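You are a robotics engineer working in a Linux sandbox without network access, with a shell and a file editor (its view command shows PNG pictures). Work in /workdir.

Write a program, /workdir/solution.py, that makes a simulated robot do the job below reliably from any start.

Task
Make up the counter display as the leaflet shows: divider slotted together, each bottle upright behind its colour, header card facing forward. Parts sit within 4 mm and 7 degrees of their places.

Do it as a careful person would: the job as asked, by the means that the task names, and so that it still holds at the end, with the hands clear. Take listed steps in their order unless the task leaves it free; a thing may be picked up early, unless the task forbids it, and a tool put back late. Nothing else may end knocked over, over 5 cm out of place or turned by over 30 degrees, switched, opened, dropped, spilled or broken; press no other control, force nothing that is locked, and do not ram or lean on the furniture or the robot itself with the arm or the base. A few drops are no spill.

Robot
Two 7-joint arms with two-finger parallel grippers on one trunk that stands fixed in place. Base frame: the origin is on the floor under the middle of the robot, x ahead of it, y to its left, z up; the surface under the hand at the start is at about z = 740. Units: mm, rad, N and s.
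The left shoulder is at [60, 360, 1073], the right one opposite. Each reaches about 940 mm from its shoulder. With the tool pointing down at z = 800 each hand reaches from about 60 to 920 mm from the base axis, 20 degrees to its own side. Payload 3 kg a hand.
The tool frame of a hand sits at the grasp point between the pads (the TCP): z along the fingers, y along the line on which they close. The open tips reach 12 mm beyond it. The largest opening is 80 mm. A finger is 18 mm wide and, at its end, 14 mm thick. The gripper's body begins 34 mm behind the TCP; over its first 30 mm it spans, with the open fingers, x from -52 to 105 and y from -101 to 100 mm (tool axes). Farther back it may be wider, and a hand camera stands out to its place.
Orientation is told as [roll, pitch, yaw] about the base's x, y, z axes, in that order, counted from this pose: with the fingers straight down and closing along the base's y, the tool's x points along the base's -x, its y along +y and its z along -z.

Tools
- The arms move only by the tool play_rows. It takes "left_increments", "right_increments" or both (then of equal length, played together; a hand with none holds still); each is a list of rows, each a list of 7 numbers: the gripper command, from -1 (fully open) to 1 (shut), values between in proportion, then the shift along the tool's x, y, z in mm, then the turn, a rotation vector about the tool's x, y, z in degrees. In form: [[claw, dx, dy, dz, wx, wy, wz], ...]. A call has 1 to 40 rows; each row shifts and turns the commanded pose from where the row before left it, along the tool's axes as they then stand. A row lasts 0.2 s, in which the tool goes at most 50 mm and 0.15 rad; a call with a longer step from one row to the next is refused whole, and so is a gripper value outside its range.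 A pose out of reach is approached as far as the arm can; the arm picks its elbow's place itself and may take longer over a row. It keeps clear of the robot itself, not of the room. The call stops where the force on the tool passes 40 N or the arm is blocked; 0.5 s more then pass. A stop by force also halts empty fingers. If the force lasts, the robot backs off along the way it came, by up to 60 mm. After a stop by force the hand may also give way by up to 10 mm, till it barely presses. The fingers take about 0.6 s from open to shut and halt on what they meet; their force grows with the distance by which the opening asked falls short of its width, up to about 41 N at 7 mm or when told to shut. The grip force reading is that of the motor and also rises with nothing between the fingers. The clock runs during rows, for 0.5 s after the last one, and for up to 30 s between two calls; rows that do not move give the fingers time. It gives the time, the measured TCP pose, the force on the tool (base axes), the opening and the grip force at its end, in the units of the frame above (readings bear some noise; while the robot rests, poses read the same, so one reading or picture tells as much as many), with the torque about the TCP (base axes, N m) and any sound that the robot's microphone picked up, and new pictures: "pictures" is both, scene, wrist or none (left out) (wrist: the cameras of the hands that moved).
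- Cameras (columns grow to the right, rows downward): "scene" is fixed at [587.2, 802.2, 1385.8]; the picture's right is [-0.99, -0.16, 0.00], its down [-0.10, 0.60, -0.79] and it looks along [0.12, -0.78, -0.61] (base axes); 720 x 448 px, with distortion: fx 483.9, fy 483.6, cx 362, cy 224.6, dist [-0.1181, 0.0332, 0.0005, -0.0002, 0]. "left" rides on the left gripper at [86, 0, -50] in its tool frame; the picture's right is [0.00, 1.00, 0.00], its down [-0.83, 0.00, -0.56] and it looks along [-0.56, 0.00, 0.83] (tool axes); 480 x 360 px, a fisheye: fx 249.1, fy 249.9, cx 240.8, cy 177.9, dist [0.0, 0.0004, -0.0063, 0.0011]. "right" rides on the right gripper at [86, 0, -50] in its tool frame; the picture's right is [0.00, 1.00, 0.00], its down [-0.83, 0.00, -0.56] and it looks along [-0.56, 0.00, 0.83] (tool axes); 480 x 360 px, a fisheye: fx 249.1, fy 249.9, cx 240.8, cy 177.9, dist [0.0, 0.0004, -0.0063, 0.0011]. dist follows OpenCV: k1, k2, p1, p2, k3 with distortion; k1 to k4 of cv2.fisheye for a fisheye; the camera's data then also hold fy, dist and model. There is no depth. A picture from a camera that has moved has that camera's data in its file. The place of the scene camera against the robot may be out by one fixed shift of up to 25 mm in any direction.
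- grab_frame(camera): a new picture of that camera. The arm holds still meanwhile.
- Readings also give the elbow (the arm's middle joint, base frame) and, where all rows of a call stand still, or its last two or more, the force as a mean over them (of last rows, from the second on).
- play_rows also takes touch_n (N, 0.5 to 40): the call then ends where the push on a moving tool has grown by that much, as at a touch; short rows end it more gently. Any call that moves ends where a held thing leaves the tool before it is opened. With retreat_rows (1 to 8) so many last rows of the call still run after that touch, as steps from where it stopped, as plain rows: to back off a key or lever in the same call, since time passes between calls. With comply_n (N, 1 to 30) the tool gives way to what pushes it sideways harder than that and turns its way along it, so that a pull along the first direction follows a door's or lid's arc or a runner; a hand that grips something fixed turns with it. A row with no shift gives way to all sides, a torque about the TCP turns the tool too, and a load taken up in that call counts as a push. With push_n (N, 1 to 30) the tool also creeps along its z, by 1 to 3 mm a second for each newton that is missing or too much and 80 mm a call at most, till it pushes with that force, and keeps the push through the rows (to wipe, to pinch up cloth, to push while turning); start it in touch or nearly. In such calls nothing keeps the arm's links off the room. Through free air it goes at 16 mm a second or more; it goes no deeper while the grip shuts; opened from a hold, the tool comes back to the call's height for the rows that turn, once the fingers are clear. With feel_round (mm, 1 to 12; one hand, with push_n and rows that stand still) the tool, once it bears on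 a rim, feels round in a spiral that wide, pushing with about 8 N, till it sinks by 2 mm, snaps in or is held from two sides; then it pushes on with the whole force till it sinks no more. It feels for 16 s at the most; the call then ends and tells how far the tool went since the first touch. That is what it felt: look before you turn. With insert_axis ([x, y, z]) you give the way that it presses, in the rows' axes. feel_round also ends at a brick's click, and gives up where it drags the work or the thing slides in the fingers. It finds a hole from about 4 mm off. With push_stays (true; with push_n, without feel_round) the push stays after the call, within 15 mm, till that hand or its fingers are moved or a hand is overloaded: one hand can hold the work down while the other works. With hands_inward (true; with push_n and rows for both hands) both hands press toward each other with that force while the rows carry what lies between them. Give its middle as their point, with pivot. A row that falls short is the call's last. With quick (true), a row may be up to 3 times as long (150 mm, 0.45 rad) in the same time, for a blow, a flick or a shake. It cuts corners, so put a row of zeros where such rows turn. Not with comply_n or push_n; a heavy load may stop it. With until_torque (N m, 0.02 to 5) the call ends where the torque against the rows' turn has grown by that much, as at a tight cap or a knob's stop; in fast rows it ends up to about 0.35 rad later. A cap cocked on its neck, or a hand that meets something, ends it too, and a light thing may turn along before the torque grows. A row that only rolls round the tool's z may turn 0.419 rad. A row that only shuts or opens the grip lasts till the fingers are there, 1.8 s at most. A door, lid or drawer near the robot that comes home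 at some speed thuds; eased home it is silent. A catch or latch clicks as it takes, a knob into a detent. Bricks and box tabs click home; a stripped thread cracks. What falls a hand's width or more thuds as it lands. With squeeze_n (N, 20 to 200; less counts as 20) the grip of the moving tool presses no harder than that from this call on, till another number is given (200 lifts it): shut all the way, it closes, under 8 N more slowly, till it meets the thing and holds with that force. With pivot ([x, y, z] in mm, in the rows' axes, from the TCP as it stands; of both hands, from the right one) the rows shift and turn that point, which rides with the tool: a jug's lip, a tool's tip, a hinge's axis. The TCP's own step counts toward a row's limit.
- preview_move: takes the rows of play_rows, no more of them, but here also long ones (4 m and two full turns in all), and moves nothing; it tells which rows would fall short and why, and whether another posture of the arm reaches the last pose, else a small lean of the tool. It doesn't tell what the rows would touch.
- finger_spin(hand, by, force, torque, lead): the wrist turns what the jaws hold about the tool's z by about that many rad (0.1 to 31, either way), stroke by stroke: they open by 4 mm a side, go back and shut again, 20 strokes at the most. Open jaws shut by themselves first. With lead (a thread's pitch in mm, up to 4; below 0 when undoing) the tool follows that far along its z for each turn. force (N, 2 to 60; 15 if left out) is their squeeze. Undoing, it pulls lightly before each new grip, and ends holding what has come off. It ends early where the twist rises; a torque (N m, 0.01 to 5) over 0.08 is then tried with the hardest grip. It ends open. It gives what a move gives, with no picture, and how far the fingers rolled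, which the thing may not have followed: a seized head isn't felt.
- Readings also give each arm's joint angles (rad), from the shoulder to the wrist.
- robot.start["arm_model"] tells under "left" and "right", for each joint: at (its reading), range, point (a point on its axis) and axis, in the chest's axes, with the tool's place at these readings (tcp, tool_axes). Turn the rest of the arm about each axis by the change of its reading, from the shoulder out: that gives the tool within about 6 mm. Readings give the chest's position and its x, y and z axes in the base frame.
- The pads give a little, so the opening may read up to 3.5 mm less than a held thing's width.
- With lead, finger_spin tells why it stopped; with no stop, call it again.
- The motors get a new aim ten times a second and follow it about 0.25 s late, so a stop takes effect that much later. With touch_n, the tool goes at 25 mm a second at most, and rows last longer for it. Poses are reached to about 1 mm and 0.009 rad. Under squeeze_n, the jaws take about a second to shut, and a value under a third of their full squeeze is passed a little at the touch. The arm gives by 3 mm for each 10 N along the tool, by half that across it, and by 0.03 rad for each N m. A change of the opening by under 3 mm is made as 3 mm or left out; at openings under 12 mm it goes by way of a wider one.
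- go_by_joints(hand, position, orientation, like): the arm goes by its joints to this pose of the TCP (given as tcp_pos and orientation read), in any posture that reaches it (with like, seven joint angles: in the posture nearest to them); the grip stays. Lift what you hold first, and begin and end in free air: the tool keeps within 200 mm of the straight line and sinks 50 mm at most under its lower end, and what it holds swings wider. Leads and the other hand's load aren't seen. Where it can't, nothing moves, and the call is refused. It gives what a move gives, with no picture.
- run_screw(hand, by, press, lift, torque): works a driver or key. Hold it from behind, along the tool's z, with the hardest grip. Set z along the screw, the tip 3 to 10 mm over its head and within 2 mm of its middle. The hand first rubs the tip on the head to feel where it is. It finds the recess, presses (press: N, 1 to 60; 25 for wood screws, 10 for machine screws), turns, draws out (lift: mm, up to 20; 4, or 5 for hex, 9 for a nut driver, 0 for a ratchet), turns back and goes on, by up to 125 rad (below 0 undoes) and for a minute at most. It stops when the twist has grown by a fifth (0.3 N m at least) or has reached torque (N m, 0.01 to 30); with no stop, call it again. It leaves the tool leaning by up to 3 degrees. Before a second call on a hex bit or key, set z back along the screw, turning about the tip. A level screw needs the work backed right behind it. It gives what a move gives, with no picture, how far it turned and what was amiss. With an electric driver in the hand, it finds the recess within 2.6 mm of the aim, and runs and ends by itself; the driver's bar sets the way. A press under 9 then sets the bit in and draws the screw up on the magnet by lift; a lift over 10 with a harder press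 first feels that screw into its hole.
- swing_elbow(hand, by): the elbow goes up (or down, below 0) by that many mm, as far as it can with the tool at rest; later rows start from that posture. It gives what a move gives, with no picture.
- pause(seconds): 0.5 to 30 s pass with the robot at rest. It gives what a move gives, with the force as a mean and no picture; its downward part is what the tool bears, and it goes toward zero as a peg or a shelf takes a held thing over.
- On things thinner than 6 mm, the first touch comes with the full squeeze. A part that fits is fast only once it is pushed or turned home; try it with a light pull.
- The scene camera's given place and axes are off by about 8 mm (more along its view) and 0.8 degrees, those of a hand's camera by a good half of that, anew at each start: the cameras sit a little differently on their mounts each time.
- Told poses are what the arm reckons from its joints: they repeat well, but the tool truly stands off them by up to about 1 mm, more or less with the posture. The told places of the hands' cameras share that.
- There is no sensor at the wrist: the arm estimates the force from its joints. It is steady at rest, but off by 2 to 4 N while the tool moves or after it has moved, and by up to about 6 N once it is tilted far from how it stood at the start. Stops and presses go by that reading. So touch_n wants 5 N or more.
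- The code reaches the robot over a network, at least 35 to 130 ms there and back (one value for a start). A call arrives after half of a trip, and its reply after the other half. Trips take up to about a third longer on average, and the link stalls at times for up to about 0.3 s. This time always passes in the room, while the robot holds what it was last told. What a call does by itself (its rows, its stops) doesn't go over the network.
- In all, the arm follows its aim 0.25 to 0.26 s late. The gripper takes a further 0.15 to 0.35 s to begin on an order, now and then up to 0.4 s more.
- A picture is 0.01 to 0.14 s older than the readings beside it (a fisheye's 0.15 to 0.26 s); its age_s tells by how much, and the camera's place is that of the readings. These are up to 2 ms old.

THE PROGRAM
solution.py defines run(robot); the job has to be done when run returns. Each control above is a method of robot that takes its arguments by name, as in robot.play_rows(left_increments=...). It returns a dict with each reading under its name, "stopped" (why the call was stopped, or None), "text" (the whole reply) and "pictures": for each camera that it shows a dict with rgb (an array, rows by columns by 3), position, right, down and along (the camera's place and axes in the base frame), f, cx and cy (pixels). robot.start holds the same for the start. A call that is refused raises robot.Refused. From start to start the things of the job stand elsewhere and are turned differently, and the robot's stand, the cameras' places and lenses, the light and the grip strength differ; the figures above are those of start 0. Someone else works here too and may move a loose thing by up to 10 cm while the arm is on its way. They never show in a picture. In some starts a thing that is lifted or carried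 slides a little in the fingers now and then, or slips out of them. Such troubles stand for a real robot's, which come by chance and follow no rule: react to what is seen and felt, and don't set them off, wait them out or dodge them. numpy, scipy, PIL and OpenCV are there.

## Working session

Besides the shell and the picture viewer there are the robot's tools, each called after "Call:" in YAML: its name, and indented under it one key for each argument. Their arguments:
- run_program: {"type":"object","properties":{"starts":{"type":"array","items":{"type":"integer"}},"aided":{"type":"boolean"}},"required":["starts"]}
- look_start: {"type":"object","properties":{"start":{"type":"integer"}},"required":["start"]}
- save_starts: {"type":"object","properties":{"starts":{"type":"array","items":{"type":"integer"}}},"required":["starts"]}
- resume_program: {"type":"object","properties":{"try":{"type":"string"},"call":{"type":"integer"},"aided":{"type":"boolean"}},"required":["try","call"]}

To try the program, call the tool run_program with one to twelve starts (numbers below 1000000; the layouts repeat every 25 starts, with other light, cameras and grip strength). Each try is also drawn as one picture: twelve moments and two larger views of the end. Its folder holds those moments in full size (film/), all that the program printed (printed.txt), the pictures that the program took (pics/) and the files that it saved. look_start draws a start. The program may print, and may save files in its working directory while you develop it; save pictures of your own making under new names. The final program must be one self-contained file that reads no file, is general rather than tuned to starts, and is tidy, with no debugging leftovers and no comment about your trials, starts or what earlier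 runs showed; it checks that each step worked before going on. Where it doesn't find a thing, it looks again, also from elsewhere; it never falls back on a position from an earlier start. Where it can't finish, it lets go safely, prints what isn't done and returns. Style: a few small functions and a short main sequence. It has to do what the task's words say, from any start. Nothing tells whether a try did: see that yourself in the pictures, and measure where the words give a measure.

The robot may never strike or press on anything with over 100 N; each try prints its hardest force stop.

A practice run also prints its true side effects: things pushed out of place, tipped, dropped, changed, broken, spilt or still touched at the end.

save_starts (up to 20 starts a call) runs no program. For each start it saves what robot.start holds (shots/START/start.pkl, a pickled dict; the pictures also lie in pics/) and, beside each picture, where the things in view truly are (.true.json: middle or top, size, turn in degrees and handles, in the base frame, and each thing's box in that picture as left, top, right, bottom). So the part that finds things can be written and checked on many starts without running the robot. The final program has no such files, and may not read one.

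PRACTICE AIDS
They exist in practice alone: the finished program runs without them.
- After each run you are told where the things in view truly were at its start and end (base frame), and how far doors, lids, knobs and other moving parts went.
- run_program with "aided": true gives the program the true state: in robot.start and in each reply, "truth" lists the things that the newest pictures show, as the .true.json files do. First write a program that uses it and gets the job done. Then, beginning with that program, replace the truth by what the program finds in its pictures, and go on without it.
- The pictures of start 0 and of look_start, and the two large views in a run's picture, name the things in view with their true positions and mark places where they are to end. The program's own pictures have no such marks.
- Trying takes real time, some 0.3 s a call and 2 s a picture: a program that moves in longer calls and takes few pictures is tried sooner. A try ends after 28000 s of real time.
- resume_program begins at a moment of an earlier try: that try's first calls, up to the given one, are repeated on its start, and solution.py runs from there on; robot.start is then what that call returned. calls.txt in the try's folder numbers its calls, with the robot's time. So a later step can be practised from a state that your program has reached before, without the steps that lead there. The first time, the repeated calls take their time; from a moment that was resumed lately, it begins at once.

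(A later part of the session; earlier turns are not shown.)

```bash
cd /workdir; cat src/p5*.py
```

```text
# ---------------------------------------------------------------- what is where

class Holder:
    """The box or the stand: its pose, and the poses in its frame of the parts that are in it."""

    def __init__(self, name, shape, pattern, room=None, grips=(), thickness=3):
        self.name, self.shape, self.pattern = name, shape, pattern
        self.room, self.grips, self.thickness = room, grips, thickness
        self.place = self.home = self.settled = None
        self.parts, self.shifted = {}, False

    def contents(self, but=None):
        return [(CARDS.get(name, BOTTLE), self.place @ local) for name, local in self.parts.items() if name != but]

    def things(self, but=None):
        return [(self.shape, self.place)] * (self is not but) + self.contents(but)


class Bottle:
    def __init__(self, colour, place):
        self.colour, self.place = colour, place

    def middle(self):
        return self.place @ pose(z=57)


class Scene:
    """What is known of the table."""

    def __init__(self):
        self.box = Holder('box', BOX, BOX_PATTERN, BOX_ROOM, WALL_GRIPS)
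        self.stand = Holder('stand', STAND, STAND_PATTERN, STAND_ROOM, RIB_GRIPS, 19)
        self.slots = {name: pose(0, y, 8) for name, y in zip(CARDS, SLOTS)}
        self.stand.parts = dict(self.slots)
        self.bottles, self.misses, self.tried_grips, self.drops = [], [], [], []
        self.handled, self.homes = set(), {}
        self.labels = self.spots = self.edge = self.end = None
        self.fixtures = np.empty((0, 3))
        self.bounds = (280, -640), (1060, 660)

    def missing(self, colour):
        """How many bottles of this colour are neither in the box nor known to be on the table."""
        known = [self.labels[cell[1]] for cell in self.box.parts if cell not in CARDS]
        known += [bottle.colour for bottle in self.bottles]
        return (len(ROWS) if colour in COLOURS else 1) - known.count(colour)

    def inset(self, points):
        """How far these points lie within the table's front edge and left end."""
        return np.minimum(points[..., 0] - self.edge, self.end - points[..., 1])

    def loose(self, but=None):
        return [(BOTTLE, bottle.place) for bottle in self.bottles if bottle is not but]

    def things(self, but=None):
        """Everything as (shape, pose) pairs, but for one holder, part or bottle."""
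        return self.box.things(but) + self.stand.things(but) + self.loose(but)

    def obstacles(self, but=None):
        return np.r_[cloud(self.things(but)), self.fixtures]

    def surroundings(self, holder):
        """The obstacles that stay when the box or the stand is slid."""
        return np.r_[cloud((self.stand if holder is self.box else self.box).things() + self.loose()), self.fixtures]

    def solids(self):
        """The obstacles, with points all over their faces too."""
        return np.concatenate([self.obstacles(), *(apply(place, shape.filling()) for shape, place in self.things()
                                                   if shape is not BOTTLE)])


def cloud(things):
    """Points that stand for these (shape, pose) pairs as obstacles."""
    return np.concatenate([np.empty((0, 3)), *(apply(place, shape.points[::1 if shape is BOTTLE else 5])
                                               for shape, place in things)])


def crowding(room, places, obstacles):
    """How deep the obstacle points reach into the room at each of these poses."""
    centres = places[..., :2, 3].reshape(-1, 2)
    near = obstacles[((obstacles[:, :2] > centres.min(0) - 190) & (obstacles[:, :2] < centres.max(0) + 190)).all(1)]
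    local = (near - places[..., None, :3, 3]) @ places[..., :3, :3]
    return room.depth(local).max(-1, initial=0)


def trouble(arm, hands, obstacles, lift=0, margin=0, room=HAND_ROOM):
    """0 for hand poses that the arm reaches, also that much higher, without touching anything."""
    hands = np.asarray(hands)
    low_enough = obstacles[obstacles[:, 2] > hands[..., 2, 3].min() - 60]
    wrist_room = np.linalg.norm(low_enough - arm.wrist(hands)[..., None, :], axis=-1).min(-1, initial=200)
    return (np.maximum(arm.strain(hands, margin), arm.strain(pose(z=lift) @ hands, margin))
            + crowding(room, hands, low_enough) + np.maximum(70 * (2 - hands[..., 2, 2]) - wrist_room, 0))


def facing(arm, place):
    """This place, turned along the arm's bearing."""
    return pose(*place[:3, 3], yaw=arm.bearing(place))


def low_way(arm, scene, target):
    """Hand poses that take the load to above the target, only as high as the things in its way ask."""
    obstacles, room, height = scene.obstacles(), LOAD_ROOMS[arm.load], arm.aim[2, 3]
    level, way = np.array([arm.aim, *arm.way(arm.aim, at_height(target, height), 25)]), []
    for index in range(1, len(level)):
        for needed in np.arange(height, 1090, 8):
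            ahead = np.array([at_height(hand, needed) for hand in level[index - 1:index + 2]])
            loads = ahead @ arm.in_hand
            if (min(apply(load, room.points)[:, 2].min() for load in loads) > TABLE - 6
                    and crowding(HAND_ROOM, ahead, obstacles).max() == crowding(room, loads, obstacles).max() == 0):
                break
        if index == len(level) - 1:
            needed = max(needed, target[2, 3])
        if needed > height + 1:
            way += [at_height(level[index - 1], each) for each in (height, needed)[index == 1:]]
            height = needed
    return [arm.within_reach(hand) for hand in (*way, at_height(level[-1], height))]


def open_spot(arm, scene, hands=None, turns=(-100,)):
    """A pose for the held card on the nearest open table, and one from which the other hand's camera faces it there.

    The hand needs room at these poses in the card's frame, or else all along the card.
    """
    helper, shape, obstacles = arm.other, arm.load, scene.obstacles()
    hands = np.array(hands or [pose(x, 0, 32) for x in (-shape.half_length, 0, shape.half_length)])
    lack = shape.half_length + 60 - np.minimum(KDTree(obstacles[:, :2]).query(scene.spots)[0], scene.inset(scene.spots))
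    costs = np.linalg.norm(scene.spots - (arm.aim @ arm.in_hand)[:2, 3], axis=1) + 6 * np.maximum(lack, 0)
    found, least = None, np.inf
    for index, turn in itertools.product(costs.argsort(), turns):
        if costs[index] >= least:
            break
        sight = facing(helper, pose(*scene.spots[index], TABLE))
        place, eye = sight @ pose(yaw=turn), sight @ pose(-250, 0, 260, pitch=-30)
        cost = costs[index] + 100 * (helper.strain(eye) + trouble(arm, place @ hands, obstacles, 210).max())
        if cost < least:
            found, least = (place, eye), cost
    return found


def tipping_way(arm, scene, spot):
    """The hand poses at which the held box is level and tipped, so that what slides out of it lands on this spot."""
    options = grid((250, 280, 310, 340), (-90, -60, -120, 60, 90))
    level = np.array([facing(arm, spot) @ pose(z=z, yaw=turn) @ pose(-90, -arm.in_hand[1, 3]) for z, turn in options])
    ways = level[:, None] @ np.array([pose(), pose(pitch=125)])
    log('tipping', trouble(arm, ways, scene.obstacles(but=scene.box)).max(1))  #D
    return ways[(trouble(arm, ways, scene.obstacles(but=scene.box)).max(1) + np.arange(len(ways))).argmin()]


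def holds(shape):
    """Where a card can be gripped, as (pose with z pointing out of it, its size from there, the thickness gripped).

    That is over any edge, or from a face across a strip's width. The header's front has to face the usual way.
    """
    x, z = shape.half_length, shape.height / 2
    sides = [(pose(pitch=pitch), x, z, 3) for pitch in (0, 180)]
    sides += [(pose(pitch=pitch), z - 5, x, 3) for pitch in (90, -90)]
    sides += [(pose(roll=roll), x, 1.5, shape.height) for roll in (90, -90) if shape is not HEADER]
    return [(pose(z=z) @ turn @ pose(share * along, 0, out, yaw=yaw), 2 * out, thickness)
            for turn, along, out, thickness in sides
            for share in np.linspace(-0.8, 0.8, 7) for yaw in ((0,) if shape is HEADER else (0, 180))]


def hook(hold, size, thickness, depth, roll, pitch):
    """The opening and the hand poses that put a finger under a card's edge and raise it into line with the hand."""
    gap = min(thickness + 13 + 4 * round(1.15 * depth * np.tan(np.radians(abs(roll))) / 4), 80)
    aside, far_edge = np.sign(roll) * (gap - thickness - 6) / 2, hold @ pose(z=-size)
    return gap, np.array([far_edge @ pose(roll=roll * (1 - rest)) @ pose(z=size) @ pose(roll=roll * rest)
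                          @ pose(0, -aside * rest, 12 - depth, pitch=pitch)
                          for rest in np.linspace(1, 0, 7 if roll else 1)])


def lies_flat(shape, place):
    return apply(place, shape.points)[:, 2].max() < TABLE + 9


def laid_flat(place):
    """The frame on the table under the middle of a strip that lies flat at this pose."""
    return pose(*apply(place, (0, 0, 29))[:2], TABLE, yaw=numbers(place)[YAW])


def pinch_grip(arm, scene, shape, place):
    """A hand pose across a strip that lies flat, clear of its notches, for which there is room, or None."""
    offsets = (-21, -28) if shape is SHORT else (22, -22, -67)
    hands = laid_flat(place) @ np.array([pose(yaw=turn) @ pose(x, 0, 12) for x in offsets for turn in (0, 180)])
    troubles = trouble(arm, hands, scene.solids(), 60, room=close_room(76, 0))
    log('pinch', troubles)  #D
    return hands[troubles.argmin()] if troubles.min() == 0 else None


def loose_grip(arm, scene, shape, place):
    """The best untried way to take a fallen card: the opening, the hand's way, its hold and the thickness gripped.

    A card that lies flat needs room for a whole fingertip under it.
    """
    obstacles, card, options = scene.solids(), apply(place, shape.filling(4)), []
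    depths, pitches = ((22,), [0]) if lies_flat(shape, place) else ((22, 14, 8), np.arange(-45, 46, 15))
    for (hold, size, thickness), depth in itertools.product(holds(shape), depths):
        up, off_centre = (place @ hold)[2, :3], np.linalg.norm(hold[:3, 3] - (0, 0, shape.height / 2))
        for roll, pitch in grid(np.arange(-70, 71, 10) if thickness == 3 else [0], pitches):
            r, p = np.radians([roll, pitch])
            upright = up[0] * np.sin(p) + (up[2] * np.cos(r) - up[1] * np.sin(r)) * np.cos(p)
            if upright > 0.65 and roll * up[1] <= 0 and depth * np.cos(r) > 7.5 + 3 * abs(np.sin(r)):
                drawback = (roll / 40) ** 2 + (pitch / 50) ** 2 + 3 * (1 - upright) + 20 / depth + off_centre / 50
                options.append((drawback, hold, size, thickness, depth, roll, pitch))
    for _, hold, size, thickness, depth, roll, pitch in sorted(options, key=lambda option: option[0]):
        gap, way = hook(place @ hold, size, thickness, depth, roll, pitch)
        room = close_room(gap, 0)
        hand = apply(way[0], room.points)
        if (not ((scene.inset(hand) > -4) & (hand[:, 2] < TABLE)).any()
                and all(apart(way[0], tried) > 12 for tried in scene.tried_grips)
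                and crowding(close_room(gap, gap - 2), way[0], card) == 0
                and trouble(arm, way[[0, -1]], obstacles, 60, room=room).max() == 0):
            return gap, way, hold @ pose(z=12 - depth, pitch=pitch), thickness
    return None


def routes_to_edge(scene, start):
    """Ways from a point to the table's front edge or left end, as (x, y, turn) in even steps, the shortest first."""
    def line(first, last):
        return np.linspace(first, last, int(np.linalg.norm((last - first) * (1, 1, 2)) / 20) + 2)[1:]

    front, left, start, turns = scene.edge + 35, scene.end - 35, np.r_[start, 0], (0, 22, -22, 45)
    goals = np.r_[grid([front], np.arange(left - 90, -300, -40), turns),
                  grid(np.arange(front + 90, 860, 40), [left], turns)]
    bends = start + grid((0, -100), (0, 100, -100, 200, -200), [0])
    return sorted((np.r_[[start], line(start, bend), line(bend, goal)]
                   for bend in bends if scene.inset(bend) > 35 or (bend == start).all() for goal in goals), key=len)


def presses(arm, shape, place, obstacles, room):
    """The hand poses that can press on a lying card, the best first: upright, and on its middle."""
    x, z = max(shape.half_length - 40, 0), shape.height / 2
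    options = grid(np.unique([-x, 0, x]), (-45, 0, 45) if shape is HEADER else [0], (0, 20, 35), range(0, 360, 30))
    hands = np.array([pose(*apply(place, (along, 0, z + up))) @ pose(z=14, yaw=yaw) @ pose(pitch=lean)
                      for along, up, lean, yaw in options])
    hands = hands[(np.hypot(*options.T[:2]) + 2 * options[:, 2] + np.abs(arm.twist(hands)) / 10).argsort()]
    return hands[trouble(arm, hands, obstacles, 60, room=room) == 0]


def drag_way(arm, scene, shape, place, gap):
    """The hand's way for dragging a lying card the first stretch toward an edge where it can be gripped, or None."""
    obstacles, middle, hand_room = scene.obstacles(), apply(place, (0, 0, shape.height / 2)), close_room(gap + 8, 0)
    room = Blocks((-shape.half_length - 6, shape.half_length + 6, -90, 90, -6, shape.height + 6))
    centred, hands = pose(*-middle) @ place, pose(*-middle) @ presses(arm, shape, place, obstacles, hand_room)

    @functools.cache
    def will_do(x, y, turn):
        end = pose(x, y, middle[2], yaw=turn) @ centred
        return shape is not HEADER or not lies_flat(shape, place) or loose_grip(arm, scene, shape, end) is not None

    for route in routes_to_edge(scene, middle[:2]) if len(hands) and abs(place[2, 1]) > 0.8 else ():
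        moves = np.array([pose(x, y, middle[2], yaw=turn) for x, y, turn in route])
        squeezed = crowding(room, moves @ centred, obstacles)
        if squeezed.max() < squeezed[0] + 3 and squeezed[-1] == 0 and will_do(*route[-1]):
            ways = moves[:12] @ hands[:, None]
            for way in ways[arm.strain(ways).max(1) == 0][:10]:
                if np.ptp(arm.twist(way)) < 180 and trouble(arm, way, obstacles, 60, room=hand_room).max() == 0:
                    log('drag', route[[0, min(len(route), 12) - 1, -1]], numbers(way[0]))  #D
                    return way
    return None


def card_places(name):
    """The poses in the box that will do for this card."""
    return [PLACES[name]] if name == 'header' else [PLACES[name], PLACES[name] @ pose(yaw=180)]


def cell_places(row, column):
    """The poses of a bottle in a cell that put the fingers between its neighbours, the camera in front first."""
    return [pose(COLUMNS[column], ROWS[row], FLOOR, yaw=yaw) for yaw in (45, 135, -45, -135)]


def entries(shape, places):
    """For each of these poses in the box, the hand poses that put a thing there: at the end and on the way in."""
    pitch = 4 * np.sign(GRIPS[shape][0, 3])
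    stages = pose(), pose(z=30, pitch=pitch), pose(z=30, pitch=-pitch * (shape is SHORT))
    return np.array([[place @ stage @ GRIPS[shape] for stage in stages] for place in places])


def easiest(arm, scene, shape, places):
    """Of these poses in the box, the one at which the hand has the most reach and room."""
    troubles = trouble(arm, scene.box.place @ entries(shape, places), scene.surroundings(scene.box), 120).max(1)
    return places[(troubles + np.arange(len(places)) / 100).argmin()]


def jobs_at_box(scene, left, right):
    """For each arm, the hand poses in the box's frame that it still needs, as groups of equally good choices."""
    cards = [entries(CARDS[name], (card_places(name) * 2)[:2]) for name in CARDS if name not in scene.box.parts]
    cells = [entries(BOTTLE, cell_places(row, column)[:2])[:, :1] for row in (0, 1) for column in (0, 3)]
    return (left, np.array(cards)), (right, np.array(cells))


def between(start, end, count=7):
    first, last = numbers(start), numbers(end)
    last[YAW] = first[YAW] + wrap(last[YAW] - first[YAW])
    return np.array([pose(*each) for each in np.linspace(first, last, count)])


def is_clear(holder, way, obstacles):
    squeezed = crowding(holder.room, way, obstacles)
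    return squeezed.max() <= squeezed[0] + 1


def sliding_grip(arms, holder, way, obstacles):
    """An arm and a grip by which the box or the stand can be slid along this way, or None."""
    tall = cloud([thing for thing in holder.contents() if thing[0] is HEADER])
    for grip, arm in itertools.product(holder.grips, arms):
        hands = way @ grip
        if (np.ptp(arm.twist(hands)) < 180 and arm.strain(hands).max() == crowding(HAND_ROOM, hands[0], tall) == 0
                and trouble(arm, hands, obstacles, 130).max() == 0):
            return arm, grip
    return None


def hemming(holder, places, card):
    """How much room for the hand the box or the stand takes, at these poses, round the points of a fallen card."""
    return np.maximum(holder.room.depth((card - places[..., None, :3, 3]) @ places[..., :3, :3]).max(-1) + 85, 0)


def plan_retreat(arm, scene, holder, card):
    """How the arm can slide the box or the stand away from a fallen card: the goal and the grip, or None."""
    turns = (0, -20, 20, -40, 40) if holder is scene.box else (0, -12, 12)
    moves = grid(np.arange(-120, 81, 20), np.arange(-160, 161, 20), turns)
    goals = np.array([pose(x, y) @ holder.place @ pose(yaw=turn) for x, y, turn in moves])
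    costs = hemming(holder, goals, card) + (np.hypot(*moves.T[:2]) + np.abs(moves[:, 2])) / 8
    before, obstacles = hemming(holder, holder.place, card), scene.surroundings(holder)
    outline = apply(inverse(holder.place), cloud(holder.things()))
    for goal in goals[costs.argsort()[:(costs < before - 12).sum()]]:
        way = between(holder.place, goal)
        if (hemming(holder, way, card).max() < before + 2 and scene.inset(apply(goal, outline)).min() > 5
                and is_clear(holder, way, obstacles)
                and (found := sliding_grip([arm], holder, way, np.r_[obstacles, card]))):
            log('retreat', holder.name, wrap(heading(goal) - heading(holder.place)), (goal - holder.place)[:2, 3], before, hemming(holder, goal, card))  #D
            return goal, found[1]
    return None


def plan_box(scene, left, right, obstacles):
    """The least move of the box after which both arms have reach and room to fill it.

    Gives the trouble that remains, the box's pose, and the arm and grip that slide it there (none: it stays).
    """
    needs, free = jobs_at_box(scene, left, right), [arm for arm in (left, right) if not arm.load]
    start = scene.box.place
    x, y, _, _, _, yaw = numbers(start)

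    def remaining(box):
        return (sum(trouble(arm, box @ hands, obstacles, 120, 6).max(2).min(1).max() for arm, hands in needs)
                + max(5 - scene.inset(apply(box, BOX.points[::20])).min(), 0))

    chosen, least = (start, ()), remaining(start) - 4
    moves = grid(np.arange(-260, 21, 10), np.arange(-200, 201, 10), np.arange(-90, 91, 15))
    efforts = (np.hypot(*moves.T[:2]) + 0.8 * np.abs(moves[:, 2])) / 40
    for effort, (dx, dy, turn) in zip(np.sort(efforts), moves[efforts.argsort()]):
        if effort >= least:
            break
        if max(np.hypot(x + dx - arm.shoulder[0], y + dy - arm.shoulder[1]) for arm in (left, right)) > 800:
            continue
        box = pose(x + dx, y + dy, TABLE, yaw=yaw + turn)
        if effort + sum(arm.strain(box @ hands, 6).max(2).min(1).max() for arm, hands in needs) < least:
            cost, way = effort + remaining(box), between(start, box)
            if (cost < least and is_clear(scene.box, way, obstacles)
                    and (mover := sliding_grip(free, scene.box, way, obstacles))):
                chosen, least = (box, mover), cost
    log('plan', numbers(chosen[0] @ inverse(pose(x, y, TABLE)))[5] - yaw, (chosen[0] - start)[:2, 3], remaining(chosen[0]))  #D
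    return remaining(chosen[0]), *chosen


def plan_stand(stand, left):
    """Where the stand has to be, drawn along its length, for the left arm to reach all that is in it."""
    grips = np.array([place @ GRIPS[HEADER] for place in (pose(0, SLOTS[4], 8), HEADER_ASIDE)])
    for pull in (0, *range(20, 220, 10)):
        place = stand.place @ pose(y=-pull)
        if left.strain(pose(z=120) @ place @ grips).max() <= (0 if pull else 5):
            break
    return place


def cap_grip(lean):
    """The hand on a bottle's cap, leaning so far from its axis, with the fingertips clear of the bottle's shoulder."""
    angle = np.radians(abs(lean))
    return pose(z=81.5 + 12 * np.cos(angle) + 9 * np.sin(angle), pitch=lean)


def bottle_grip(arm, place, obstacles, tried=()):
    """The best hand pose for a bottle at this pose, and its drawback: 0 for the best kind of grip without trouble.

    A standing bottle is best taken from above; for a far one the hand leans toward the robot. A lying one is best
    taken aslant from its tip, since it can then be stood up at once, and else from above, clear of its neighbours.
    """
    if is_upright(place):
        options = [(2 * (lean > 0) + lean / 100, facing(arm, place) @ pose(yaw=turn) @ cap_grip(lean))
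                   for lean in range(0, 45, 5)
                   for turn in ((180, 165, 195, 150, 210) if lean else (0, 30, -30, 60, -60, 90, -90))]
    else:
        aslant = pose(z=1.5) @ place @ cap_grip(-45)
        options = [(2 * (abs(arm.twist(aslant)) > 110), aslant)]
        for z, turn, roll, pitch in grid([50, 25, 90], [0, 180], [0, 18, -18], [0, 25]):
            hand = place @ pose(z=z, pitch=-90) @ pose(roll=roll, pitch=pitch, yaw=turn) @ pose(z=0.4 * abs(roll))
            options.append((1 + (abs(roll) + pitch) / 50, hand))
    drawbacks, hands = map(np.array, zip(*options))
    drawbacks = drawbacks + trouble(arm, hands, obstacles, 50, 0 if is_upright(place) else 20)
    for hand in tried:
        drawbacks += 3 * (np.linalg.norm((hands - hand) @ (0, 0, 100, 1), axis=1) < 15)
    return hands[drawbacks.argmin()], drawbacks.min()


def resting_places(arm, spot):
    """The poses on a spot that the load can be given: upright if the hold allows, else lying."""
    spot = facing(arm, pose(*spot, TABLE))
    if arm.in_hand[2, 2] > 0.5:
        return [spot @ pose(yaw=turn) for turn in (heading(arm.aim) - arm.bearing(arm.aim), 0, 180)]
    return [spot @ pose(yaw=turn) @ (LYING if arm.load is BOTTLE else FLAT) for turn in (135, 100, 60, 20, -30, 180)]


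def free_place(arm, scene, near, keep_from):
    """Where to put the load down, so that the hand has room now and the right hand easily takes a bottle later."""
    obstacles, right = scene.obstacles(), min(arm, arm.other, key=lambda each: each.outward)
    footprints = KDTree(obstacles[:, :2])
    distances = np.array([np.linalg.norm(scene.spots - place[:2, 3], axis=1) for place in (near, *keep_from)])
    costs = distances[0] + 6 * np.maximum(220 - distances[1:], 0).sum(0)
    found, least = None, np.inf
    for index in costs.argsort():
        for place in resting_places(arm, scene.spots[index]) if costs[index] < least else ():
            if (footprints.query(apply(place, arm.load.points)[:, :2])[0].min() > 25
                    and trouble(arm, arm.holding(place), obstacles, 50) == 0):
                cost = costs[index] + (2000 * bottle_grip(right, place, obstacles)[1] if arm.load is BOTTLE else 0)
                if cost < least:
                    found, least = place, cost
    if found is None:
        raise Unfinished('there is no free spot on the table')
    return found
```

```bash
cd /workdir; cat src/p7*.py
```

```text
# ---------------------------------------------------------------- handling

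def close_on(arm, hand, thickness, onward=()):
    """Comes down along the fingers onto this pose and grips something that thick, which may yield along an onward way.

    A strip is squeezed lightly across its width.
    """
    start, gap = arm.aim, 40 * (1 - arm.claw)
    arm.go(hand @ pose(z=(inverse(hand) @ start)[2, 3]), step=15)
    if arm.move(hand, step=10, touch_n=8):
        arm.open(0, squeeze_n=20 if thickness > 50 else 200)
        arm.move(*onward, step=8, touch_n=20)
        if max(thickness - 4, 1) < arm.gap < thickness + 1.5:
            return
        arm.open(gap)
    arm.go(arm.aim @ inverse(hand) @ start, step=15)
    raise Setback('a grip missed')


def let_go(arm, gap, clearance):
    arm.open(gap)
    arm.load = None
    arm.go(arm.aim @ pose(z=clearance), step=12)


def set_down(arm, scene, near, keep_from):
    """Puts the load on the free spot nearest to one place and well away from others. Gives its pose there."""
    place = free_place(arm, scene, near, keep_from)
    log('set down', numbers(arm.holding(place)))  #D
    reach(arm, scene, pose(z=40 if arm.load in CARDS.values() else 26) @ arm.holding(place))
    arm.move(pose(z=-6) @ arm.holding(place), step=4, touch_n=5)
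    let_go(arm, arm.gap + 21, 45)
    return place


# ---------------------------------------------------------------- the box and the stand

def grip_holder(arm, scene, holder, grip, thickness):
    """Grips what is at this pose in the frame of the box or the stand, after a last look from just above it."""
    arm.open(thickness + 19)
    confirm(arm, scene, holder, holder.place @ grip @ pose(z=35))
    close_on(arm, holder.place @ grip, thickness)


def slide(arm, scene, holder, goal, grip, thickness):
    """Slides the box or the stand over the table."""
    confirm(arm, scene, holder, over(arm, holder.place, 945, heading(grip)))
    grip_holder(arm, scene, holder, grip, thickness)
    arm.move(*(between(holder.place, goal)[1:] @ grip), step=5 if holder.parts else 14)
    place = arm.pose @ inverse(grip)
    holder.place, holder.shifted = pose(*place[:2, 3], TABLE, yaw=heading(place)), True
    let_go(arm, thickness + 19, 35)
    confirm(arm, scene, holder, over(arm, holder.place, 945, heading(grip)))


def place_box(left, right, scene):
    """Slides the box to where both arms can work in it, after taking bottles out of its way."""
    stand = scene.stand
    on_stand = [(STAND, pose()), (HEADER, HEADER_ASIDE), *((CARDS[name], local) for name, local in stand.parts.items())]
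    bases = stand.home, stand.place, plan_stand(stand, left)
    stand_things = [(shape, base @ local) for shape, local in on_stand for base in bases]
    for cleared in range(4):
        obstacles = np.r_[cloud(scene.loose() + stand_things), scene.fixtures]
        remaining, place, mover = plan_box(scene, left, right, obstacles)
        if remaining < 6 or cleared == 3 or right.load:
            break
        bottle = min(scene.bottles, key=lambda each: apart(each.place, place))
        move_bottle(right, scene, bottle, bottle.place, keep_from=[place])
    if mover:
        arm, grip = mover
        slide(arm, scene, scene.box, place, grip, 3)
    scene.box.settled = scene.box.place


def keep_box_in_reach(left, right, scene):
    if len(scene.box.parts) < len(CARDS) and apart(scene.box.place, scene.box.settled) > 15:
        place_box(left, right, scene)


def put_box_back(arm, hand):
    if arm.load:
        arm.travel(pose(z=15) @ hand)
        arm.move(pose(z=-6) @ hand, step=3, touch_n=5)
        let_go(arm, 22, 35)


def tip_out(arm, scene):
    """Lifts the box by an end wall, tips what lies in it out onto open table, and puts the box back."""
    box, hands = scene.box, scene.box.place @ np.array(TIPPING_GRIPS)
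    tries = [sum(apart(hand, tried) < 12 for tried in scene.tried_grips) for hand in hands]
    grip = TIPPING_GRIPS[(trouble(arm, hands, scene.surroundings(box), 130) + 3 * np.array(tries)).argmin()]
    scene.tried_grips.append(box.place @ grip)
    grip_holder(arm, scene, box, grip, 3)
    arm.load, arm.in_hand = BOX, inverse(grip)
    spot = open_spot(arm, scene)[0]
    level, tipped = tipping_way(arm, scene, spot)
    try:
        arm.travel(level)
        arm.go(tipped, tipped, tipped, level)
    finally:
        persist(put_box_back, arm, box.place @ grip)
    arm.last_held = spot
    scene.drops.append(spot)


def pull_stand(arm, scene):
    """Draws the stand toward the arm, if the header is out of reach."""
    goal = plan_stand(scene.stand, arm)
    if apart(goal, scene.stand.place) > 10:
        slide(arm, scene, scene.stand, goal, pose(0, SLOTS[0], 48), 3)


def stand_back(arm, scene):
    """Slides the stand back to where it stood, once all the cards are in the box."""
    stand = scene.stand
    if stand.shifted and 'header' in scene.box.parts and apart(stand.place, stand.home) > 25:
        way = between(stand.place, stand.home)
        _, grip = sliding_grip([arm], stand, way, scene.surroundings(stand)) or (arm, RIB_GRIPS[0])
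        slide(arm, scene, stand, stand.home, grip, stand.thickness)


# ---------------------------------------------------------------- the cards

def take_card(arm, scene, name):
    stand, shape = scene.stand, CARDS[name]
    grip_holder(arm, scene, stand, stand.parts[name] @ GRIPS[shape], 3)
    x, _, z, _, pitch, _ = numbers(inverse(arm.pose) @ stand.place @ stand.parts[name])
    arm.load, arm.in_hand = shape, pose(x, 0, z, pitch=pitch)


def header_aside(arm, scene):
    """Slides the header along its slot, out of the way of the hand that takes the strips."""
    stand = scene.stand
    if not is_in_slot(arm, scene, 'header'):
        raise Setback('the header is not in its slot')
    take_card(arm, scene, 'header')
    lifted, aside = pose(0, SLOTS[4], 15), HEADER_ASIDE @ pose(z=1, roll=-1)
    way = lifted @ pose(stand.parts['header'][0, 3]), lifted @ pose(-80), aside
    arm.move(*(arm.holding(stand.place @ local) for local in way), step=8)
    released, expected = arm.pose @ arm.in_hand, stand.place
    let_go(arm, 22, 35)
    stand.parts['header'] = HEADER_ASIDE @ pose(roll=-2)
    search(arm, scene, stand)
    if apart(stand.place, expected) > 5:
        stand.parts['header'], stand.shifted = inverse(stand.place) @ released, True
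        raise Setback('the stand moved along with the header')


def pinch_flat(arm, scene, name, place, hand):
    """Takes a strip that lies flat by its long edges, with a light grip at about this hand pose."""
    strip, planned = measure_flat(arm, scene, name, place), inverse(laid_flat(place)) @ hand
    grip = min(planned, pose(yaw=180) @ planned, key=lambda each: abs(heading(inverse(hand) @ strip.place @ each)))
    arm.open(76)
    confirm(arm, scene, strip, strip.place @ grip @ pose(z=70))
    arm.go(strip.place @ grip @ pose(z=8), step=15)
    arm.move(strip.place @ grip @ pose(z=-5), step=1, touch_n=5)
    arm.go(arm.aim @ pose(z=0.5))
    if arm.pose[2, 3] < TABLE + 15:
        arm.open(0, squeeze_n=20)
    if not 54 < arm.gap < 60:
        let_go(arm, 76, 60)
        raise Setback('a grip missed')
    arm.load, arm.in_hand = CARDS[name], inverse(grip) @ FLAT @ pose(yaw=heading(grip))


def take_loose(arm, scene, shape, gap, way, hold, thickness):
    """Takes a card that leans, lies on something or juts out over the table's edge."""
    arm.open(gap)
    arm.travel(way[0] @ pose(z=50))
    scene.tried_grips.append(way[0])
    log('loose grip', numbers(hold), numbers(way[0]), thickness, gap)  #D
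    close_on(arm, way[0], thickness, way[1:])
    arm.load, arm.in_hand = shape, inverse(hold)
    arm.move(pose(z=40) @ arm.aim, step=8, touch_n=10)


def drag(arm, way, gap):
    """Presses the fingertips, this far apart, on a lying card and drags it along."""
    arm.open(gap)
    arm.travel(pose(z=20) @ way[0])
    arm.move(pose(z=-8) @ way[0], step=2, touch_n=5)
    arm.move(*(at_height(hand, arm.aim[2, 3]) for hand in way[1:]), step=8, push_n=8)
    arm.last_held = arm.aim = arm.pose


def lay_flat(arm, scene):
    """Stands the held strip on open table and tips it over."""
    hanging = apply(arm.in_hand, arm.load.points)
    height = max(-hanging[:, 2].min(), 12)
    hand = open_spot(arm, scene)[0] @ pose(-hanging[:, 0].mean(), -height / 2, height)
    reach(arm, scene, pose(z=25) @ hand)
    arm.move(pose(z=-10) @ hand, step=4, touch_n=5)
    let_go(arm, arm.gap + 20, 2)
    arm.go(arm.aim @ pose(y=20 + height / 5), arm.aim @ pose(y=30 + height / 5, z=50), step=8)


def turn_upright(arm, scene):
    """Has the other hand take the flat strip by its end and turn it upright, and takes it back from above."""
    helper, shape = arm.other, arm.load
    end = pose(shape.half_length - 4, 0, 12, pitch=90) @ pose(yaw=180)
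    meeting = pose(520, 60 * arm.outward, 1010, yaw=-90 * arm.outward)
    reach(arm, scene, meeting)
    hand, in_hand = arm.pose @ arm.in_hand @ end, inverse(GRIPS[shape] @ pose(z=12))
    helper.open(24)
    helper.go(hand @ pose(z=200), hand @ pose(z=45))
    try:
        close_on(helper, hand, 3)
        helper.load, helper.in_hand = shape, inverse(end)
        let_go(arm, 80, 130)
        helper.go(helper.holding(meeting @ in_hand), step=20)
        arm.open(22)
        close_on(arm, meeting, 3)
        arm.load, arm.in_hand = shape, in_hand
    finally:
        let_go(helper, 24, 45)
        helper.go(helper.aim @ pose(z=180))
        helper.park()


def is_held_deep(arm, view):
    """Whether the held strip's top edge, which passes close by the camera, shows at full width against the pads."""
    pixels = view.project(apply(arm.pose, grid([-10], np.arange(-13, 13.1, 0.2), [-9, -5, -1]))).reshape(-1, 3, 2)
    red = uniform_filter1d(sample(view.smooth, pixels)[..., 0] * (sample(view.warmth, pixels) > 0.2), 3, axis=0)
    darkest, brightest = (extreme(red, 25, axis=0, mode='constant') for extreme in (minimum_filter1d, maximum_filter1d))
    pads = np.percentile(sample(view.smooth, pixels)[..., 0], 20, axis=0)
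    return (darkest > np.maximum(1.5 * pads, 0.85 * brightest)).any()


def finds_corner(arm, view):
    """Measures the held card by its lower corner against the table. Tells whether that is about where it should be."""
    along, across = np.arange(-9, 9, 0.1), np.arange(-5, 5.1, 0.1)
    points = apply(arm.pose @ arm.in_hand, grid(along - arm.load.half_length, across, [0]))
    warmth = sample(view.warmth, view.project(points).reshape(len(along), -1, 2))
    ridge = warmth.max(1)
    rise = ridge[20:] - ridge[:-20]
    if ridge[0] > -0.1 or rise.max() < 0.35:
        log('no corner', ridge[0], rise.max())  #D
        return False
    inside = warmth[rise.argmax() + 20]
    x, y = along[rise.argmax() + 10], across[inside > (inside.max() + ridge[0]) / 2].mean()
    log('corner', x, y, rise.max(), ridge[0])  #D
    arm.in_hand = arm.in_hand @ pose(x, y)
    return True


def side_view(arm, scene, eye):
    """The held card as the other hand's camera shows it from this pose."""
    arm.other.open(80)
    arm.other.swing(eye)
    view = arm.other.look()
    arm.other.park()
    view.blockers += [(hand_in_view(arm.gap), arm.pose), *scene.things()]
    return view


def seen_from_side(arm, view):
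    """How the held card sits between the fingers."""
    shape = arm.load
    face = grid(np.arange(3 - shape.half_length, shape.half_length - 2, 4), [0], np.arange(3, 56, 4))

    def rated(guess, spans):
        place, quality = fit(view, shape, search_edges(view, shape, guess, spans), (X, Z, PITCH))
        return place, quality + view.share('orange', apply(place, face))

    slid = grid([4, -10, -24], np.arange(-12, 91, 6) * -np.sign(GRIPS[shape][0, 3]))
    place, score = best(rated(arm.pose @ pose(z=z, pitch=pitch) @ inverse(GRIPS[shape]), {X: 24, Z: 10, PITCH: 4})
                        for z, pitch in slid)
    usual, usual_score = rated(arm.pose @ arm.in_hand, {X: 8, Z: 4, PITCH: 2})
    log('from side', numbers(inverse(arm.pose) @ place @ GRIPS[shape])[[0, 2, 4]], score, 'near', numbers(inverse(arm.pose) @ usual @ GRIPS[shape])[[0, 2, 4]], usual_score)  #D
    return inverse(arm.pose) @ (usual if usual_score > score - (0.08 if score > 1.2 else 0.4) else place)


def shift_grip(arm, place, *hands):
    """Lets the card stand at this pose between barely open fingers, moves them through these poses and grips again."""
    arm.open(8)
    if not arm.move(*hands, step=6):
        arm.move(hands[-1], step=6)
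    arm.open(0)
    arm.in_hand = inverse(arm.pose) @ place


def roll_level(arm, place):
    """Sets a card that has slid on its lowest corner and rolls it level about that, turning it between the fingers.

    Tells whether it then stands at this pose on the table.
    """
    tilt, gripped = np.degrees(np.arctan2(arm.in_hand[0, 2], arm.in_hand[2, 2])), inverse(arm.in_hand)[:3, 3]
    corner = pose(np.sign(tilt) * arm.load.half_length)
    tilted = (place @ corner @ pose(angle / 4, pitch=angle) @ inverse(corner) for angle in np.linspace(tilt, 0, 9))
    way = [pose(*apply(card, gripped), yaw=heading(place)) for card in tilted]
    arm.go(at_height(way[0], arm.aim[2, 3]), step=25)
    if arm.move(pose(z=35) @ way[0], step=5, touch_n=9):
        arm.move(*way, step=5, touch_n=16)
    return apart(arm.pose, way[-1]) < 9 and not arm.move(pose(z=-12) @ way[-1], step=2, touch_n=9)


def grip_afresh(arm, scene):
    """Looks at the held card from the side. If it has slid, stands it between barely open fingers and grips it anew.

    Tells whether that was needed.
    """
    (place, eye), grip = open_spot(arm, scene), GRIPS[arm.load]
    for count in range(8):
        reach(arm, scene, at_height(place @ grip, TABLE + 240))
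        arm.in_hand = seen_from_side(arm, side_view(arm, scene, eye))
        x, _, z, _, pitch, _ = numbers(arm.in_hand @ grip)
        if abs(x) < 7 and -3.5 < z < 2 and abs(pitch) < 2.5:
            arm.in_hand = pose(x) @ inverse(grip)
            return count > 0
        if roll_level(arm, place):
            shift_grip(arm, place, place @ grip)
    raise Unfinished("a card doesn't stay straight between the fingers")


def quarter_turns(arm, scene):
    """Sees which way up the held header hangs. Gives the number of quarter turns by which it is off, and their sign."""
    place, eye = open_spot(arm, scene)
    reach(arm, scene, at_height(place @ GRIPS[HEADER], TABLE + 260))
    middles = np.array([arm.in_hand @ pose(z=85, pitch=turn) for turn in (0, 90, 180, 270)])
    scores = CardSearch([side_view(arm, scene, eye)], HEADER).scores(arm.pose @ middles, 9)
    arm.in_hand = middles[scores.argmax()] @ pose(z=-85)
    quarters = round(np.degrees(np.arctan2(arm.in_hand[0, 2], arm.in_hand[2, 2])) / 90)
    log('quarters', quarters, scores)  #D
    return abs(quarters), np.sign(quarters)


def turn_header(arm, scene):
    """Turns the held header top up: stood on the table, it is gripped anew by a corner for each quarter turn."""
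    quarters, side = quarter_turns(arm, scene)
< truncated lines 330-459 >
..., 35)
            del box.parts[name]
            arm.rise(arm.aim[2, 3] + 65, step=4)
        is_wary = grip_afresh(arm, scene) or looks_right
    raise Unfinished(f"the {name} doesn't go in")


def draw_out(arm, scene, name):
    """Stands the held card straight, so that it doesn't bind, and lifts it out. The stand has to stay behind."""
    stand, lift = scene.stand, pose(z=25)
    x, y, z, _, pitch, _ = numbers(stand.parts.pop(name))
    straight = arm.holding(stand.place @ pose(x, y, z, pitch=pitch))
    arm.go(straight, lift @ straight, step=8)
    view = arm.look()
    stayed, came = (measure(arm, scene, stand, view, place)[1] for place in (stand.place, lift @ stand.place))
    log('drawn', stayed, came)  #D
    if came > max(stayed, 0.55):
        arm.move(straight, step=4, touch_n=7)
        let_go(arm, 22, 35)
        raise Setback(f'the {name} is stuck in the stand')


def make_room(arm, scene, card):
    """Slides the stand or the box away from the points of a fallen card. Tells whether either could give way."""
    choices = [(arm, scene.stand)] + [(arm.other, scene.box)] * (len(scene.box.parts) < len(CARDS))
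    for mover, holder in sorted(choices, key=lambda choice: -hemming(choice[1], choice[1].place, card)):
        if retreat := plan_retreat(mover, scene, holder, card):
            slide(mover, scene, holder, *retreat, holder.thickness)
            return True
    return False


def free_card(arm, scene, shape, place):
    """Gives a fallen card room, or drags it toward the table's edge. Tells whether either could be done."""
    gap = 50 if shape is HEADER and lies_flat(shape, place) else 10
    way = drag_way(arm, scene, shape, place, gap)
    if (way is None or shape is not HEADER) and make_room(arm, scene, apply(place, shape.filling(12))):
        return True
    if way is not None:
        drag(arm, way, gap)
    return way is not None


def pick_up(arm, scene, name):
    """Takes up a dropped card. A strip is first laid flat.

    A card that offers no grip is tipped out of the box, given room or dragged.
    """
    shape = CARDS[name]
    for _ in range(10):
        place, score = find_fallen(arm, scene, shape)
        is_flat, grip = lies_flat(shape, place), loose_grip(arm, scene, shape, place)
        if (score < 0.9 or not grip) and has_fallen_in(arm, scene):
            tip_out(arm, scene)
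        elif score < 0.3:
            raise Setback(f'the {name} was dropped and is not in sight')
        elif shape is not HEADER and is_flat and (hand := pinch_grip(arm, scene, shape, place)) is not None:
            return pinch_flat(arm, scene, name, place, hand)
        elif grip:
            take_loose(arm, scene, shape, *grip)
            if shape is HEADER:
                return turn_header(arm, scene)
            lay_flat(arm, scene)
        elif not free_card(arm, scene, shape, place):
            break
    raise Unfinished(f"the {name} was dropped and can't be picked up")


def fetch_card(arm, scene, name):
    """Takes a card from the stand, or from where it has fallen."""
    stand = scene.stand
    at_slot = stand.place @ stand.parts.get(name, scene.slots[name]) @ GRIPS[CARDS[name]]
    if name in stand.parts:
        arm.last_held = at_slot
    if apart(arm.last_held, at_slot) < 120 and is_in_slot(arm, scene, name):
        take_card(arm, scene, name)
        draw_out(arm, scene, name)
    else:
        pick_up(arm, scene, name)


def check_card(arm, scene, name):
    box = scene.box
    turn = 45 if arm.twist(box.place @ box.parts[name]) < 0 else -45
    spot = inverse(box.parts[name]) @ pose(yaw=heading(box.parts[name]))
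    if not find_card(arm, scene, box, name, box.parts[name], spot, turn, {X: 3, Y: 5, YAW: 2}):
        raise Setback(f"the {name} isn't in its place")


def renew_long_strip(arm, scene):
    """Sees that the long strip stands after the first short one was dropped or put back, and else puts it in anew."""
    box, fixtures = scene.box, scene.fixtures
    if 'long strip' in box.parts:
        return check_card(arm, scene, 'long strip')
    if arm.load:
        lay_flat(arm, scene)
        scene.fixtures = np.r_[fixtures, apply(at_height(arm.last_held, TABLE), ring(60, 3))]
    scene.drops.append(arm.last_held)
    arm.last_held = box.place
    persist(put_card, arm, scene, 'long strip')
    arm.last_held, scene.fixtures = scene.drops[0], fixtures


def put_card(arm, scene, name):
    """Lowers a card into the box and checks that it stands in its place."""
    is_first_short = CARDS[name] is SHORT and set(scene.box.parts) <= {'long strip'}
    if is_first_short and name not in scene.stand.parts and not (arm.load and scene.box.parts):
        renew_long_strip(arm, scene)
    if name in scene.stand.parts:
        keep_box_in_reach(arm, arm.other, scene)
    if not arm.load and name not in scene.box.parts:
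        fetch_card(arm, scene, name)
    if arm.load and arm.in_hand[2, 2] < 0.5:
        (turn_header if name == 'header' else turn_upright)(arm, scene)
    if arm.load:
        keep_box_in_reach(arm, arm.other, scene)
        insert_card(arm, scene, name)
    check_card(arm, scene, name)


# ---------------------------------------------------------------- the bottles

def grip_bottle(arm, scene, bottle):
    """Grips a loose bottle. One that stands gets a last look from just above it."""
    find_bottle(arm, scene, bottle)
    hand, drawback = bottle_grip(arm, bottle.place, scene.obstacles(but=bottle), scene.tried_grips)
    log('bottle grip', numbers(hand), drawback)  #D
    if drawback > 16:
        raise Setback(f'a {bottle.colour} bottle is out of reach or leaves the hand no room')
    seen = pose(*bottle.place[:3, 3], yaw=heading(hand)) if is_upright(bottle.place) else bottle.place
    thickness = 28.8 if (inverse(seen) @ hand)[2, 3] > 80 else 40
    arm.open(thickness + 19.2)
    arm.travel(hand @ pose(z=45))
    if is_upright(seen):
        measure_bottle(arm, scene, bottle)
        if apart(bottle.place, seen) > 8 or not is_upright(bottle.place):
            raise Setback('a bottle is not where it was')
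    else:
        scene.tried_grips.append(hand)
    close_on(arm, pose(*(bottle.place - seen)[:3, 3]) @ hand, thickness)
    arm.load, arm.in_hand = BOTTLE, inverse(hand) @ seen
    scene.bottles.remove(bottle)
    scene.handled.add(bottle.colour)


def put_aside(arm, scene, bottle, near, keep_from):
    bottle.place = set_down(arm, scene, near, keep_from)
    scene.bottles.append(bottle)


def awkwardness(arm, scene, bottle):
    return np.inf if arm.load else bottle_grip(arm, bottle.place, scene.obstacles(but=bottle))[1]


def move_bottle(arm, scene, bottle, near, keep_from):
    """Moves a loose bottle to a free spot, with the other hand if that has a much better grip on it."""
    if awkwardness(arm.other, scene, bottle) + 4 < awkwardness(arm, scene, bottle):
        arm = arm.other
    grip_bottle(arm, scene, bottle)
    put_aside(arm, scene, bottle, near, keep_from)


def stand_up(arm, scene, bottle):
    """Stands up a bottle that lies, after moving the neighbours that leave the hand no room."""
    find_bottle(min(arm, arm.other, key=lambda each: each.strain(facing(each, bottle.place))), scene, bottle)
    for other in sorted(scene.bottles, key=lambda each: apart(each.middle(), bottle.middle()))[1:5]:
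        if min(awkwardness(each, scene, bottle) for each in (arm, arm.other)) < 3:
            break
        if is_upright(other.place) and apart(other.middle(), bottle.middle()) < 170:
            move_bottle(arm, scene, other, other.place, keep_from=[bottle.middle(), scene.box.place])
    for _ in range(3):
        if not is_upright(bottle.place):
            move_bottle(arm, scene, bottle, bottle.middle(), keep_from=[scene.box.place])


def nearest_bottle(scene, colour):
    """The distance from the box of the nearest loose bottle of this colour, and that bottle."""
    return min(((apart(each.place, scene.box.place), each) for each in scene.bottles if each.colour == colour),
               key=lambda pair: pair[0], default=(np.inf, None))


def take_bottle(arm, scene, colour):
    """Takes a loose bottle of this colour so that it hangs straight below the hand. Fallen ones are stood up."""
    for bottle in [each for each in scene.bottles if not is_upright(each.place)]:
        stand_up(arm, scene, bottle)
    _, bottle = nearest_bottle(scene, colour)
    if bottle is None:
        raise Setback(f'no {colour} bottle is in sight')
    if awkwardness(arm, scene, bottle) > 12:
        move_bottle(arm, scene, bottle, bottle.place, keep_from=[scene.box.place])
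    for _ in range(4):
        grip_bottle(arm, scene, bottle)
        if is_upright(arm.in_hand):
            return
        put_aside(arm, scene, bottle, bottle.middle(), keep_from=[scene.box.place])
    raise Setback(f"a {colour} bottle can't be gripped from above")


def hangs_straight(arm, view):
    """Measures how the held bottle sits between the fingers. Tells whether it still hangs straight, by its cap."""
    if arm.gap < 20:
        arm.in_hand = inverse(NOZZLE_GRIP)
        return False
    place, quality = fit(view, BOTTLE, search_edges(view, BOTTLE, arm.pose @ arm.in_hand, {X: 3, Y: 2}), (X, Y))
    if quality < 0.43:
        guesses = (search_edges(view, BOTTLE, arm.pose @ pose(pitch=pitch) @ arm.in_hand, {X: 5, Y: 3, Z: 10})
                   for pitch in range(-16, 17, 4))
        tilted, _ = best(fit(view, BOTTLE, guess, (X, Y, Z, ROLL, PITCH)) for guess in guesses)
        log('bottle free', numbers(inverse(place) @ tilted))  #D
        if abs(numbers(inverse(place) @ tilted)[PITCH]) > 7:
            place = tilted
    arm.in_hand = inverse(arm.pose) @ place
    log('bottle_in_hand', numbers(arm.in_hand), quality)  #D
    return is_upright(arm.in_hand)


def lower_bottle(arm, place):
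    """Lowers the held bottle, a little to each side if it lands on a divider. Tells whether it reached the floor."""
    for x, y in ((0, 0), (2.5, 0), (-2.5, 0), (0, 2.5), (0, -2.5)):
        above, low, below = (arm.holding(place @ pose(x, y, z)) for z in (63, 4, -5))
        arm.rise(above[2, 3], step=5)
        if arm.move(above, low, step=5, touch_n=7):
            arm.move(below, step=2, touch_n=5)
        log('seated', numbers(inverse(place) @ arm.pose @ arm.in_hand))  #D
        if not 40 < height_over(arm, place) < 62:
            break
    return height_over(arm, place) < 12


def insert_bottle(arm, scene, cell):
    """Lowers the held bottle into its cell. If it has slid or is blocked, it is stood down to be gripped afresh."""
    box = scene.box
    local = easiest(arm, scene, BOTTLE, cell_places(*cell))
    views = (confirm(arm, scene, box, arm.holding(box.place @ local @ pose(z=z))) for z in (130, 70))
    arm.rise(TABLE + GRIPS[BOTTLE][2, 3] + 15)
    if hangs_straight(arm, arm.look()) and all(hangs_straight(arm, view) for view in views):
        box.parts[cell] = local
        if lower_bottle(arm, box.place @ local):
            return let_go(arm, 40, 45)
        del box.parts[cell]
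        arm.rise(TABLE + 235, step=10)
    put_aside(arm, scene, Bottle(scene.labels[cell[1]], None), arm.pose, keep_from=[box.place])
    raise Setback("a bottle doesn't go in")


def put_bottle(arm, scene, cell):
    """Stands a bottle of the label's colour in this cell, unless one has dropped into it, and checks it."""
    box, colour = scene.box, scene.labels[cell[1]]
    keep_box_in_reach(arm.other, arm, scene)
    if not arm.load and cell not in box.parts:
        if any(map(scene.missing, COLOURS)):
            find_bottles(arm, scene)
        if scene.missing(colour) and is_filled(arm, scene, cell):
            return
        take_bottle(arm, scene, colour)
    if arm.load:
        insert_bottle(arm, scene, cell)
    if not is_filled(arm, scene, cell):
        raise Setback("a bottle isn't in its cell")


def fill_row(arm, scene, row):
    """Fills a row, each time with the bottle that has the shortest way."""
    find_bottles(arm, scene)
    while cells := [(row, column) for column in range(len(COLUMNS)) if (row, column) not in scene.box.parts]:
        persist(put_bottle, arm, scene, min(cells, key=lambda cell: nearest_bottle(scene, scene.labels[cell[1]])[0]))


def bottles_back(arm, scene):
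    """Looks after the bottle that isn't needed: stands it up if it has fallen, and puts it back if it was moved."""
    if arm.load or not scene.homes:
        return
    find_bottles(arm, scene)
    for bottle in [each for each in scene.bottles if each.colour in scene.homes]:
        if not is_upright(bottle.place):
            stand_up(arm, scene, bottle)
        if bottle.colour in scene.handled and apart(bottle.place, scene.homes[bottle.colour]) > 25:
            move_bottle(arm, scene, bottle, scene.homes[bottle.colour], keep_from=[])


# ---------------------------------------------------------------- the job

def persist(step, *arguments):
    """Does a step, anew after each setback."""
    for _ in range(10):
        try:
            return step(*arguments)
        except Setback as setback:
            reason = setback
            log('SETBACK', setback)  #D
    raise Unfinished(reason)


def make_up_display(left, right, scene):
    persist(survey, left, right, scene)
    persist(place_box, left, right, scene)
    persist(pull_stand, left, scene)
    scene.labels = persist(read_labels, (left, right), scene)
    log(scene.labels)  #D
    persist(header_aside, left, scene)
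    for name in ('long strip', 'short strip 1', 'short strip 2', 'short strip 3'):
        persist(put_card, left, scene, name)
    for row in range(len(ROWS)):
        fill_row(right, scene, row)
    persist(put_card, left, scene, 'header')


def clear_away(arm, scene):
    if arm.load:
        set_down(arm, scene, arm.pose, keep_from=[scene.box.place])
    arm.park()


def attempt(robot, step, *arguments):
    """Does a step, and says what kept it from its end."""
    try:
        step(*arguments)
    except (Unfinished, Setback, ValueError, robot.Refused) as reason:
        print(f'Stopped: {reason}.')
        log('STOPPED', reason)  #D


def report(scene):
    cards = [f'the {name}' for name in CARDS if name not in scene.box.parts]
    bottles = len(ROWS) * len(COLUMNS) - sum(part not in CARDS for part in scene.box.parts)
    left_out = cards + [f'{bottles} of the bottles'] * (bottles > 0)
    print(f'Not in the display: {", ".join(left_out)}.' if left_out else 'The display is made up.')


def run(robot):
    left, right, scene = Arm(robot, 'left'), Arm(robot, 'right'), Scene()
    left.other, right.other = right, left
    attempt(robot, make_up_display, left, right, scene)
    for arm in sorted((left, right), key=lambda arm: arm.load is None):
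        attempt(robot, clear_away, arm, scene)
    attempt(robot, persist, stand_back, left, scene)
    attempt(robot, persist, bottles_back, right, scene)
    for arm in (left, right):
        attempt(robot, arm.park)
    report(scene)
```

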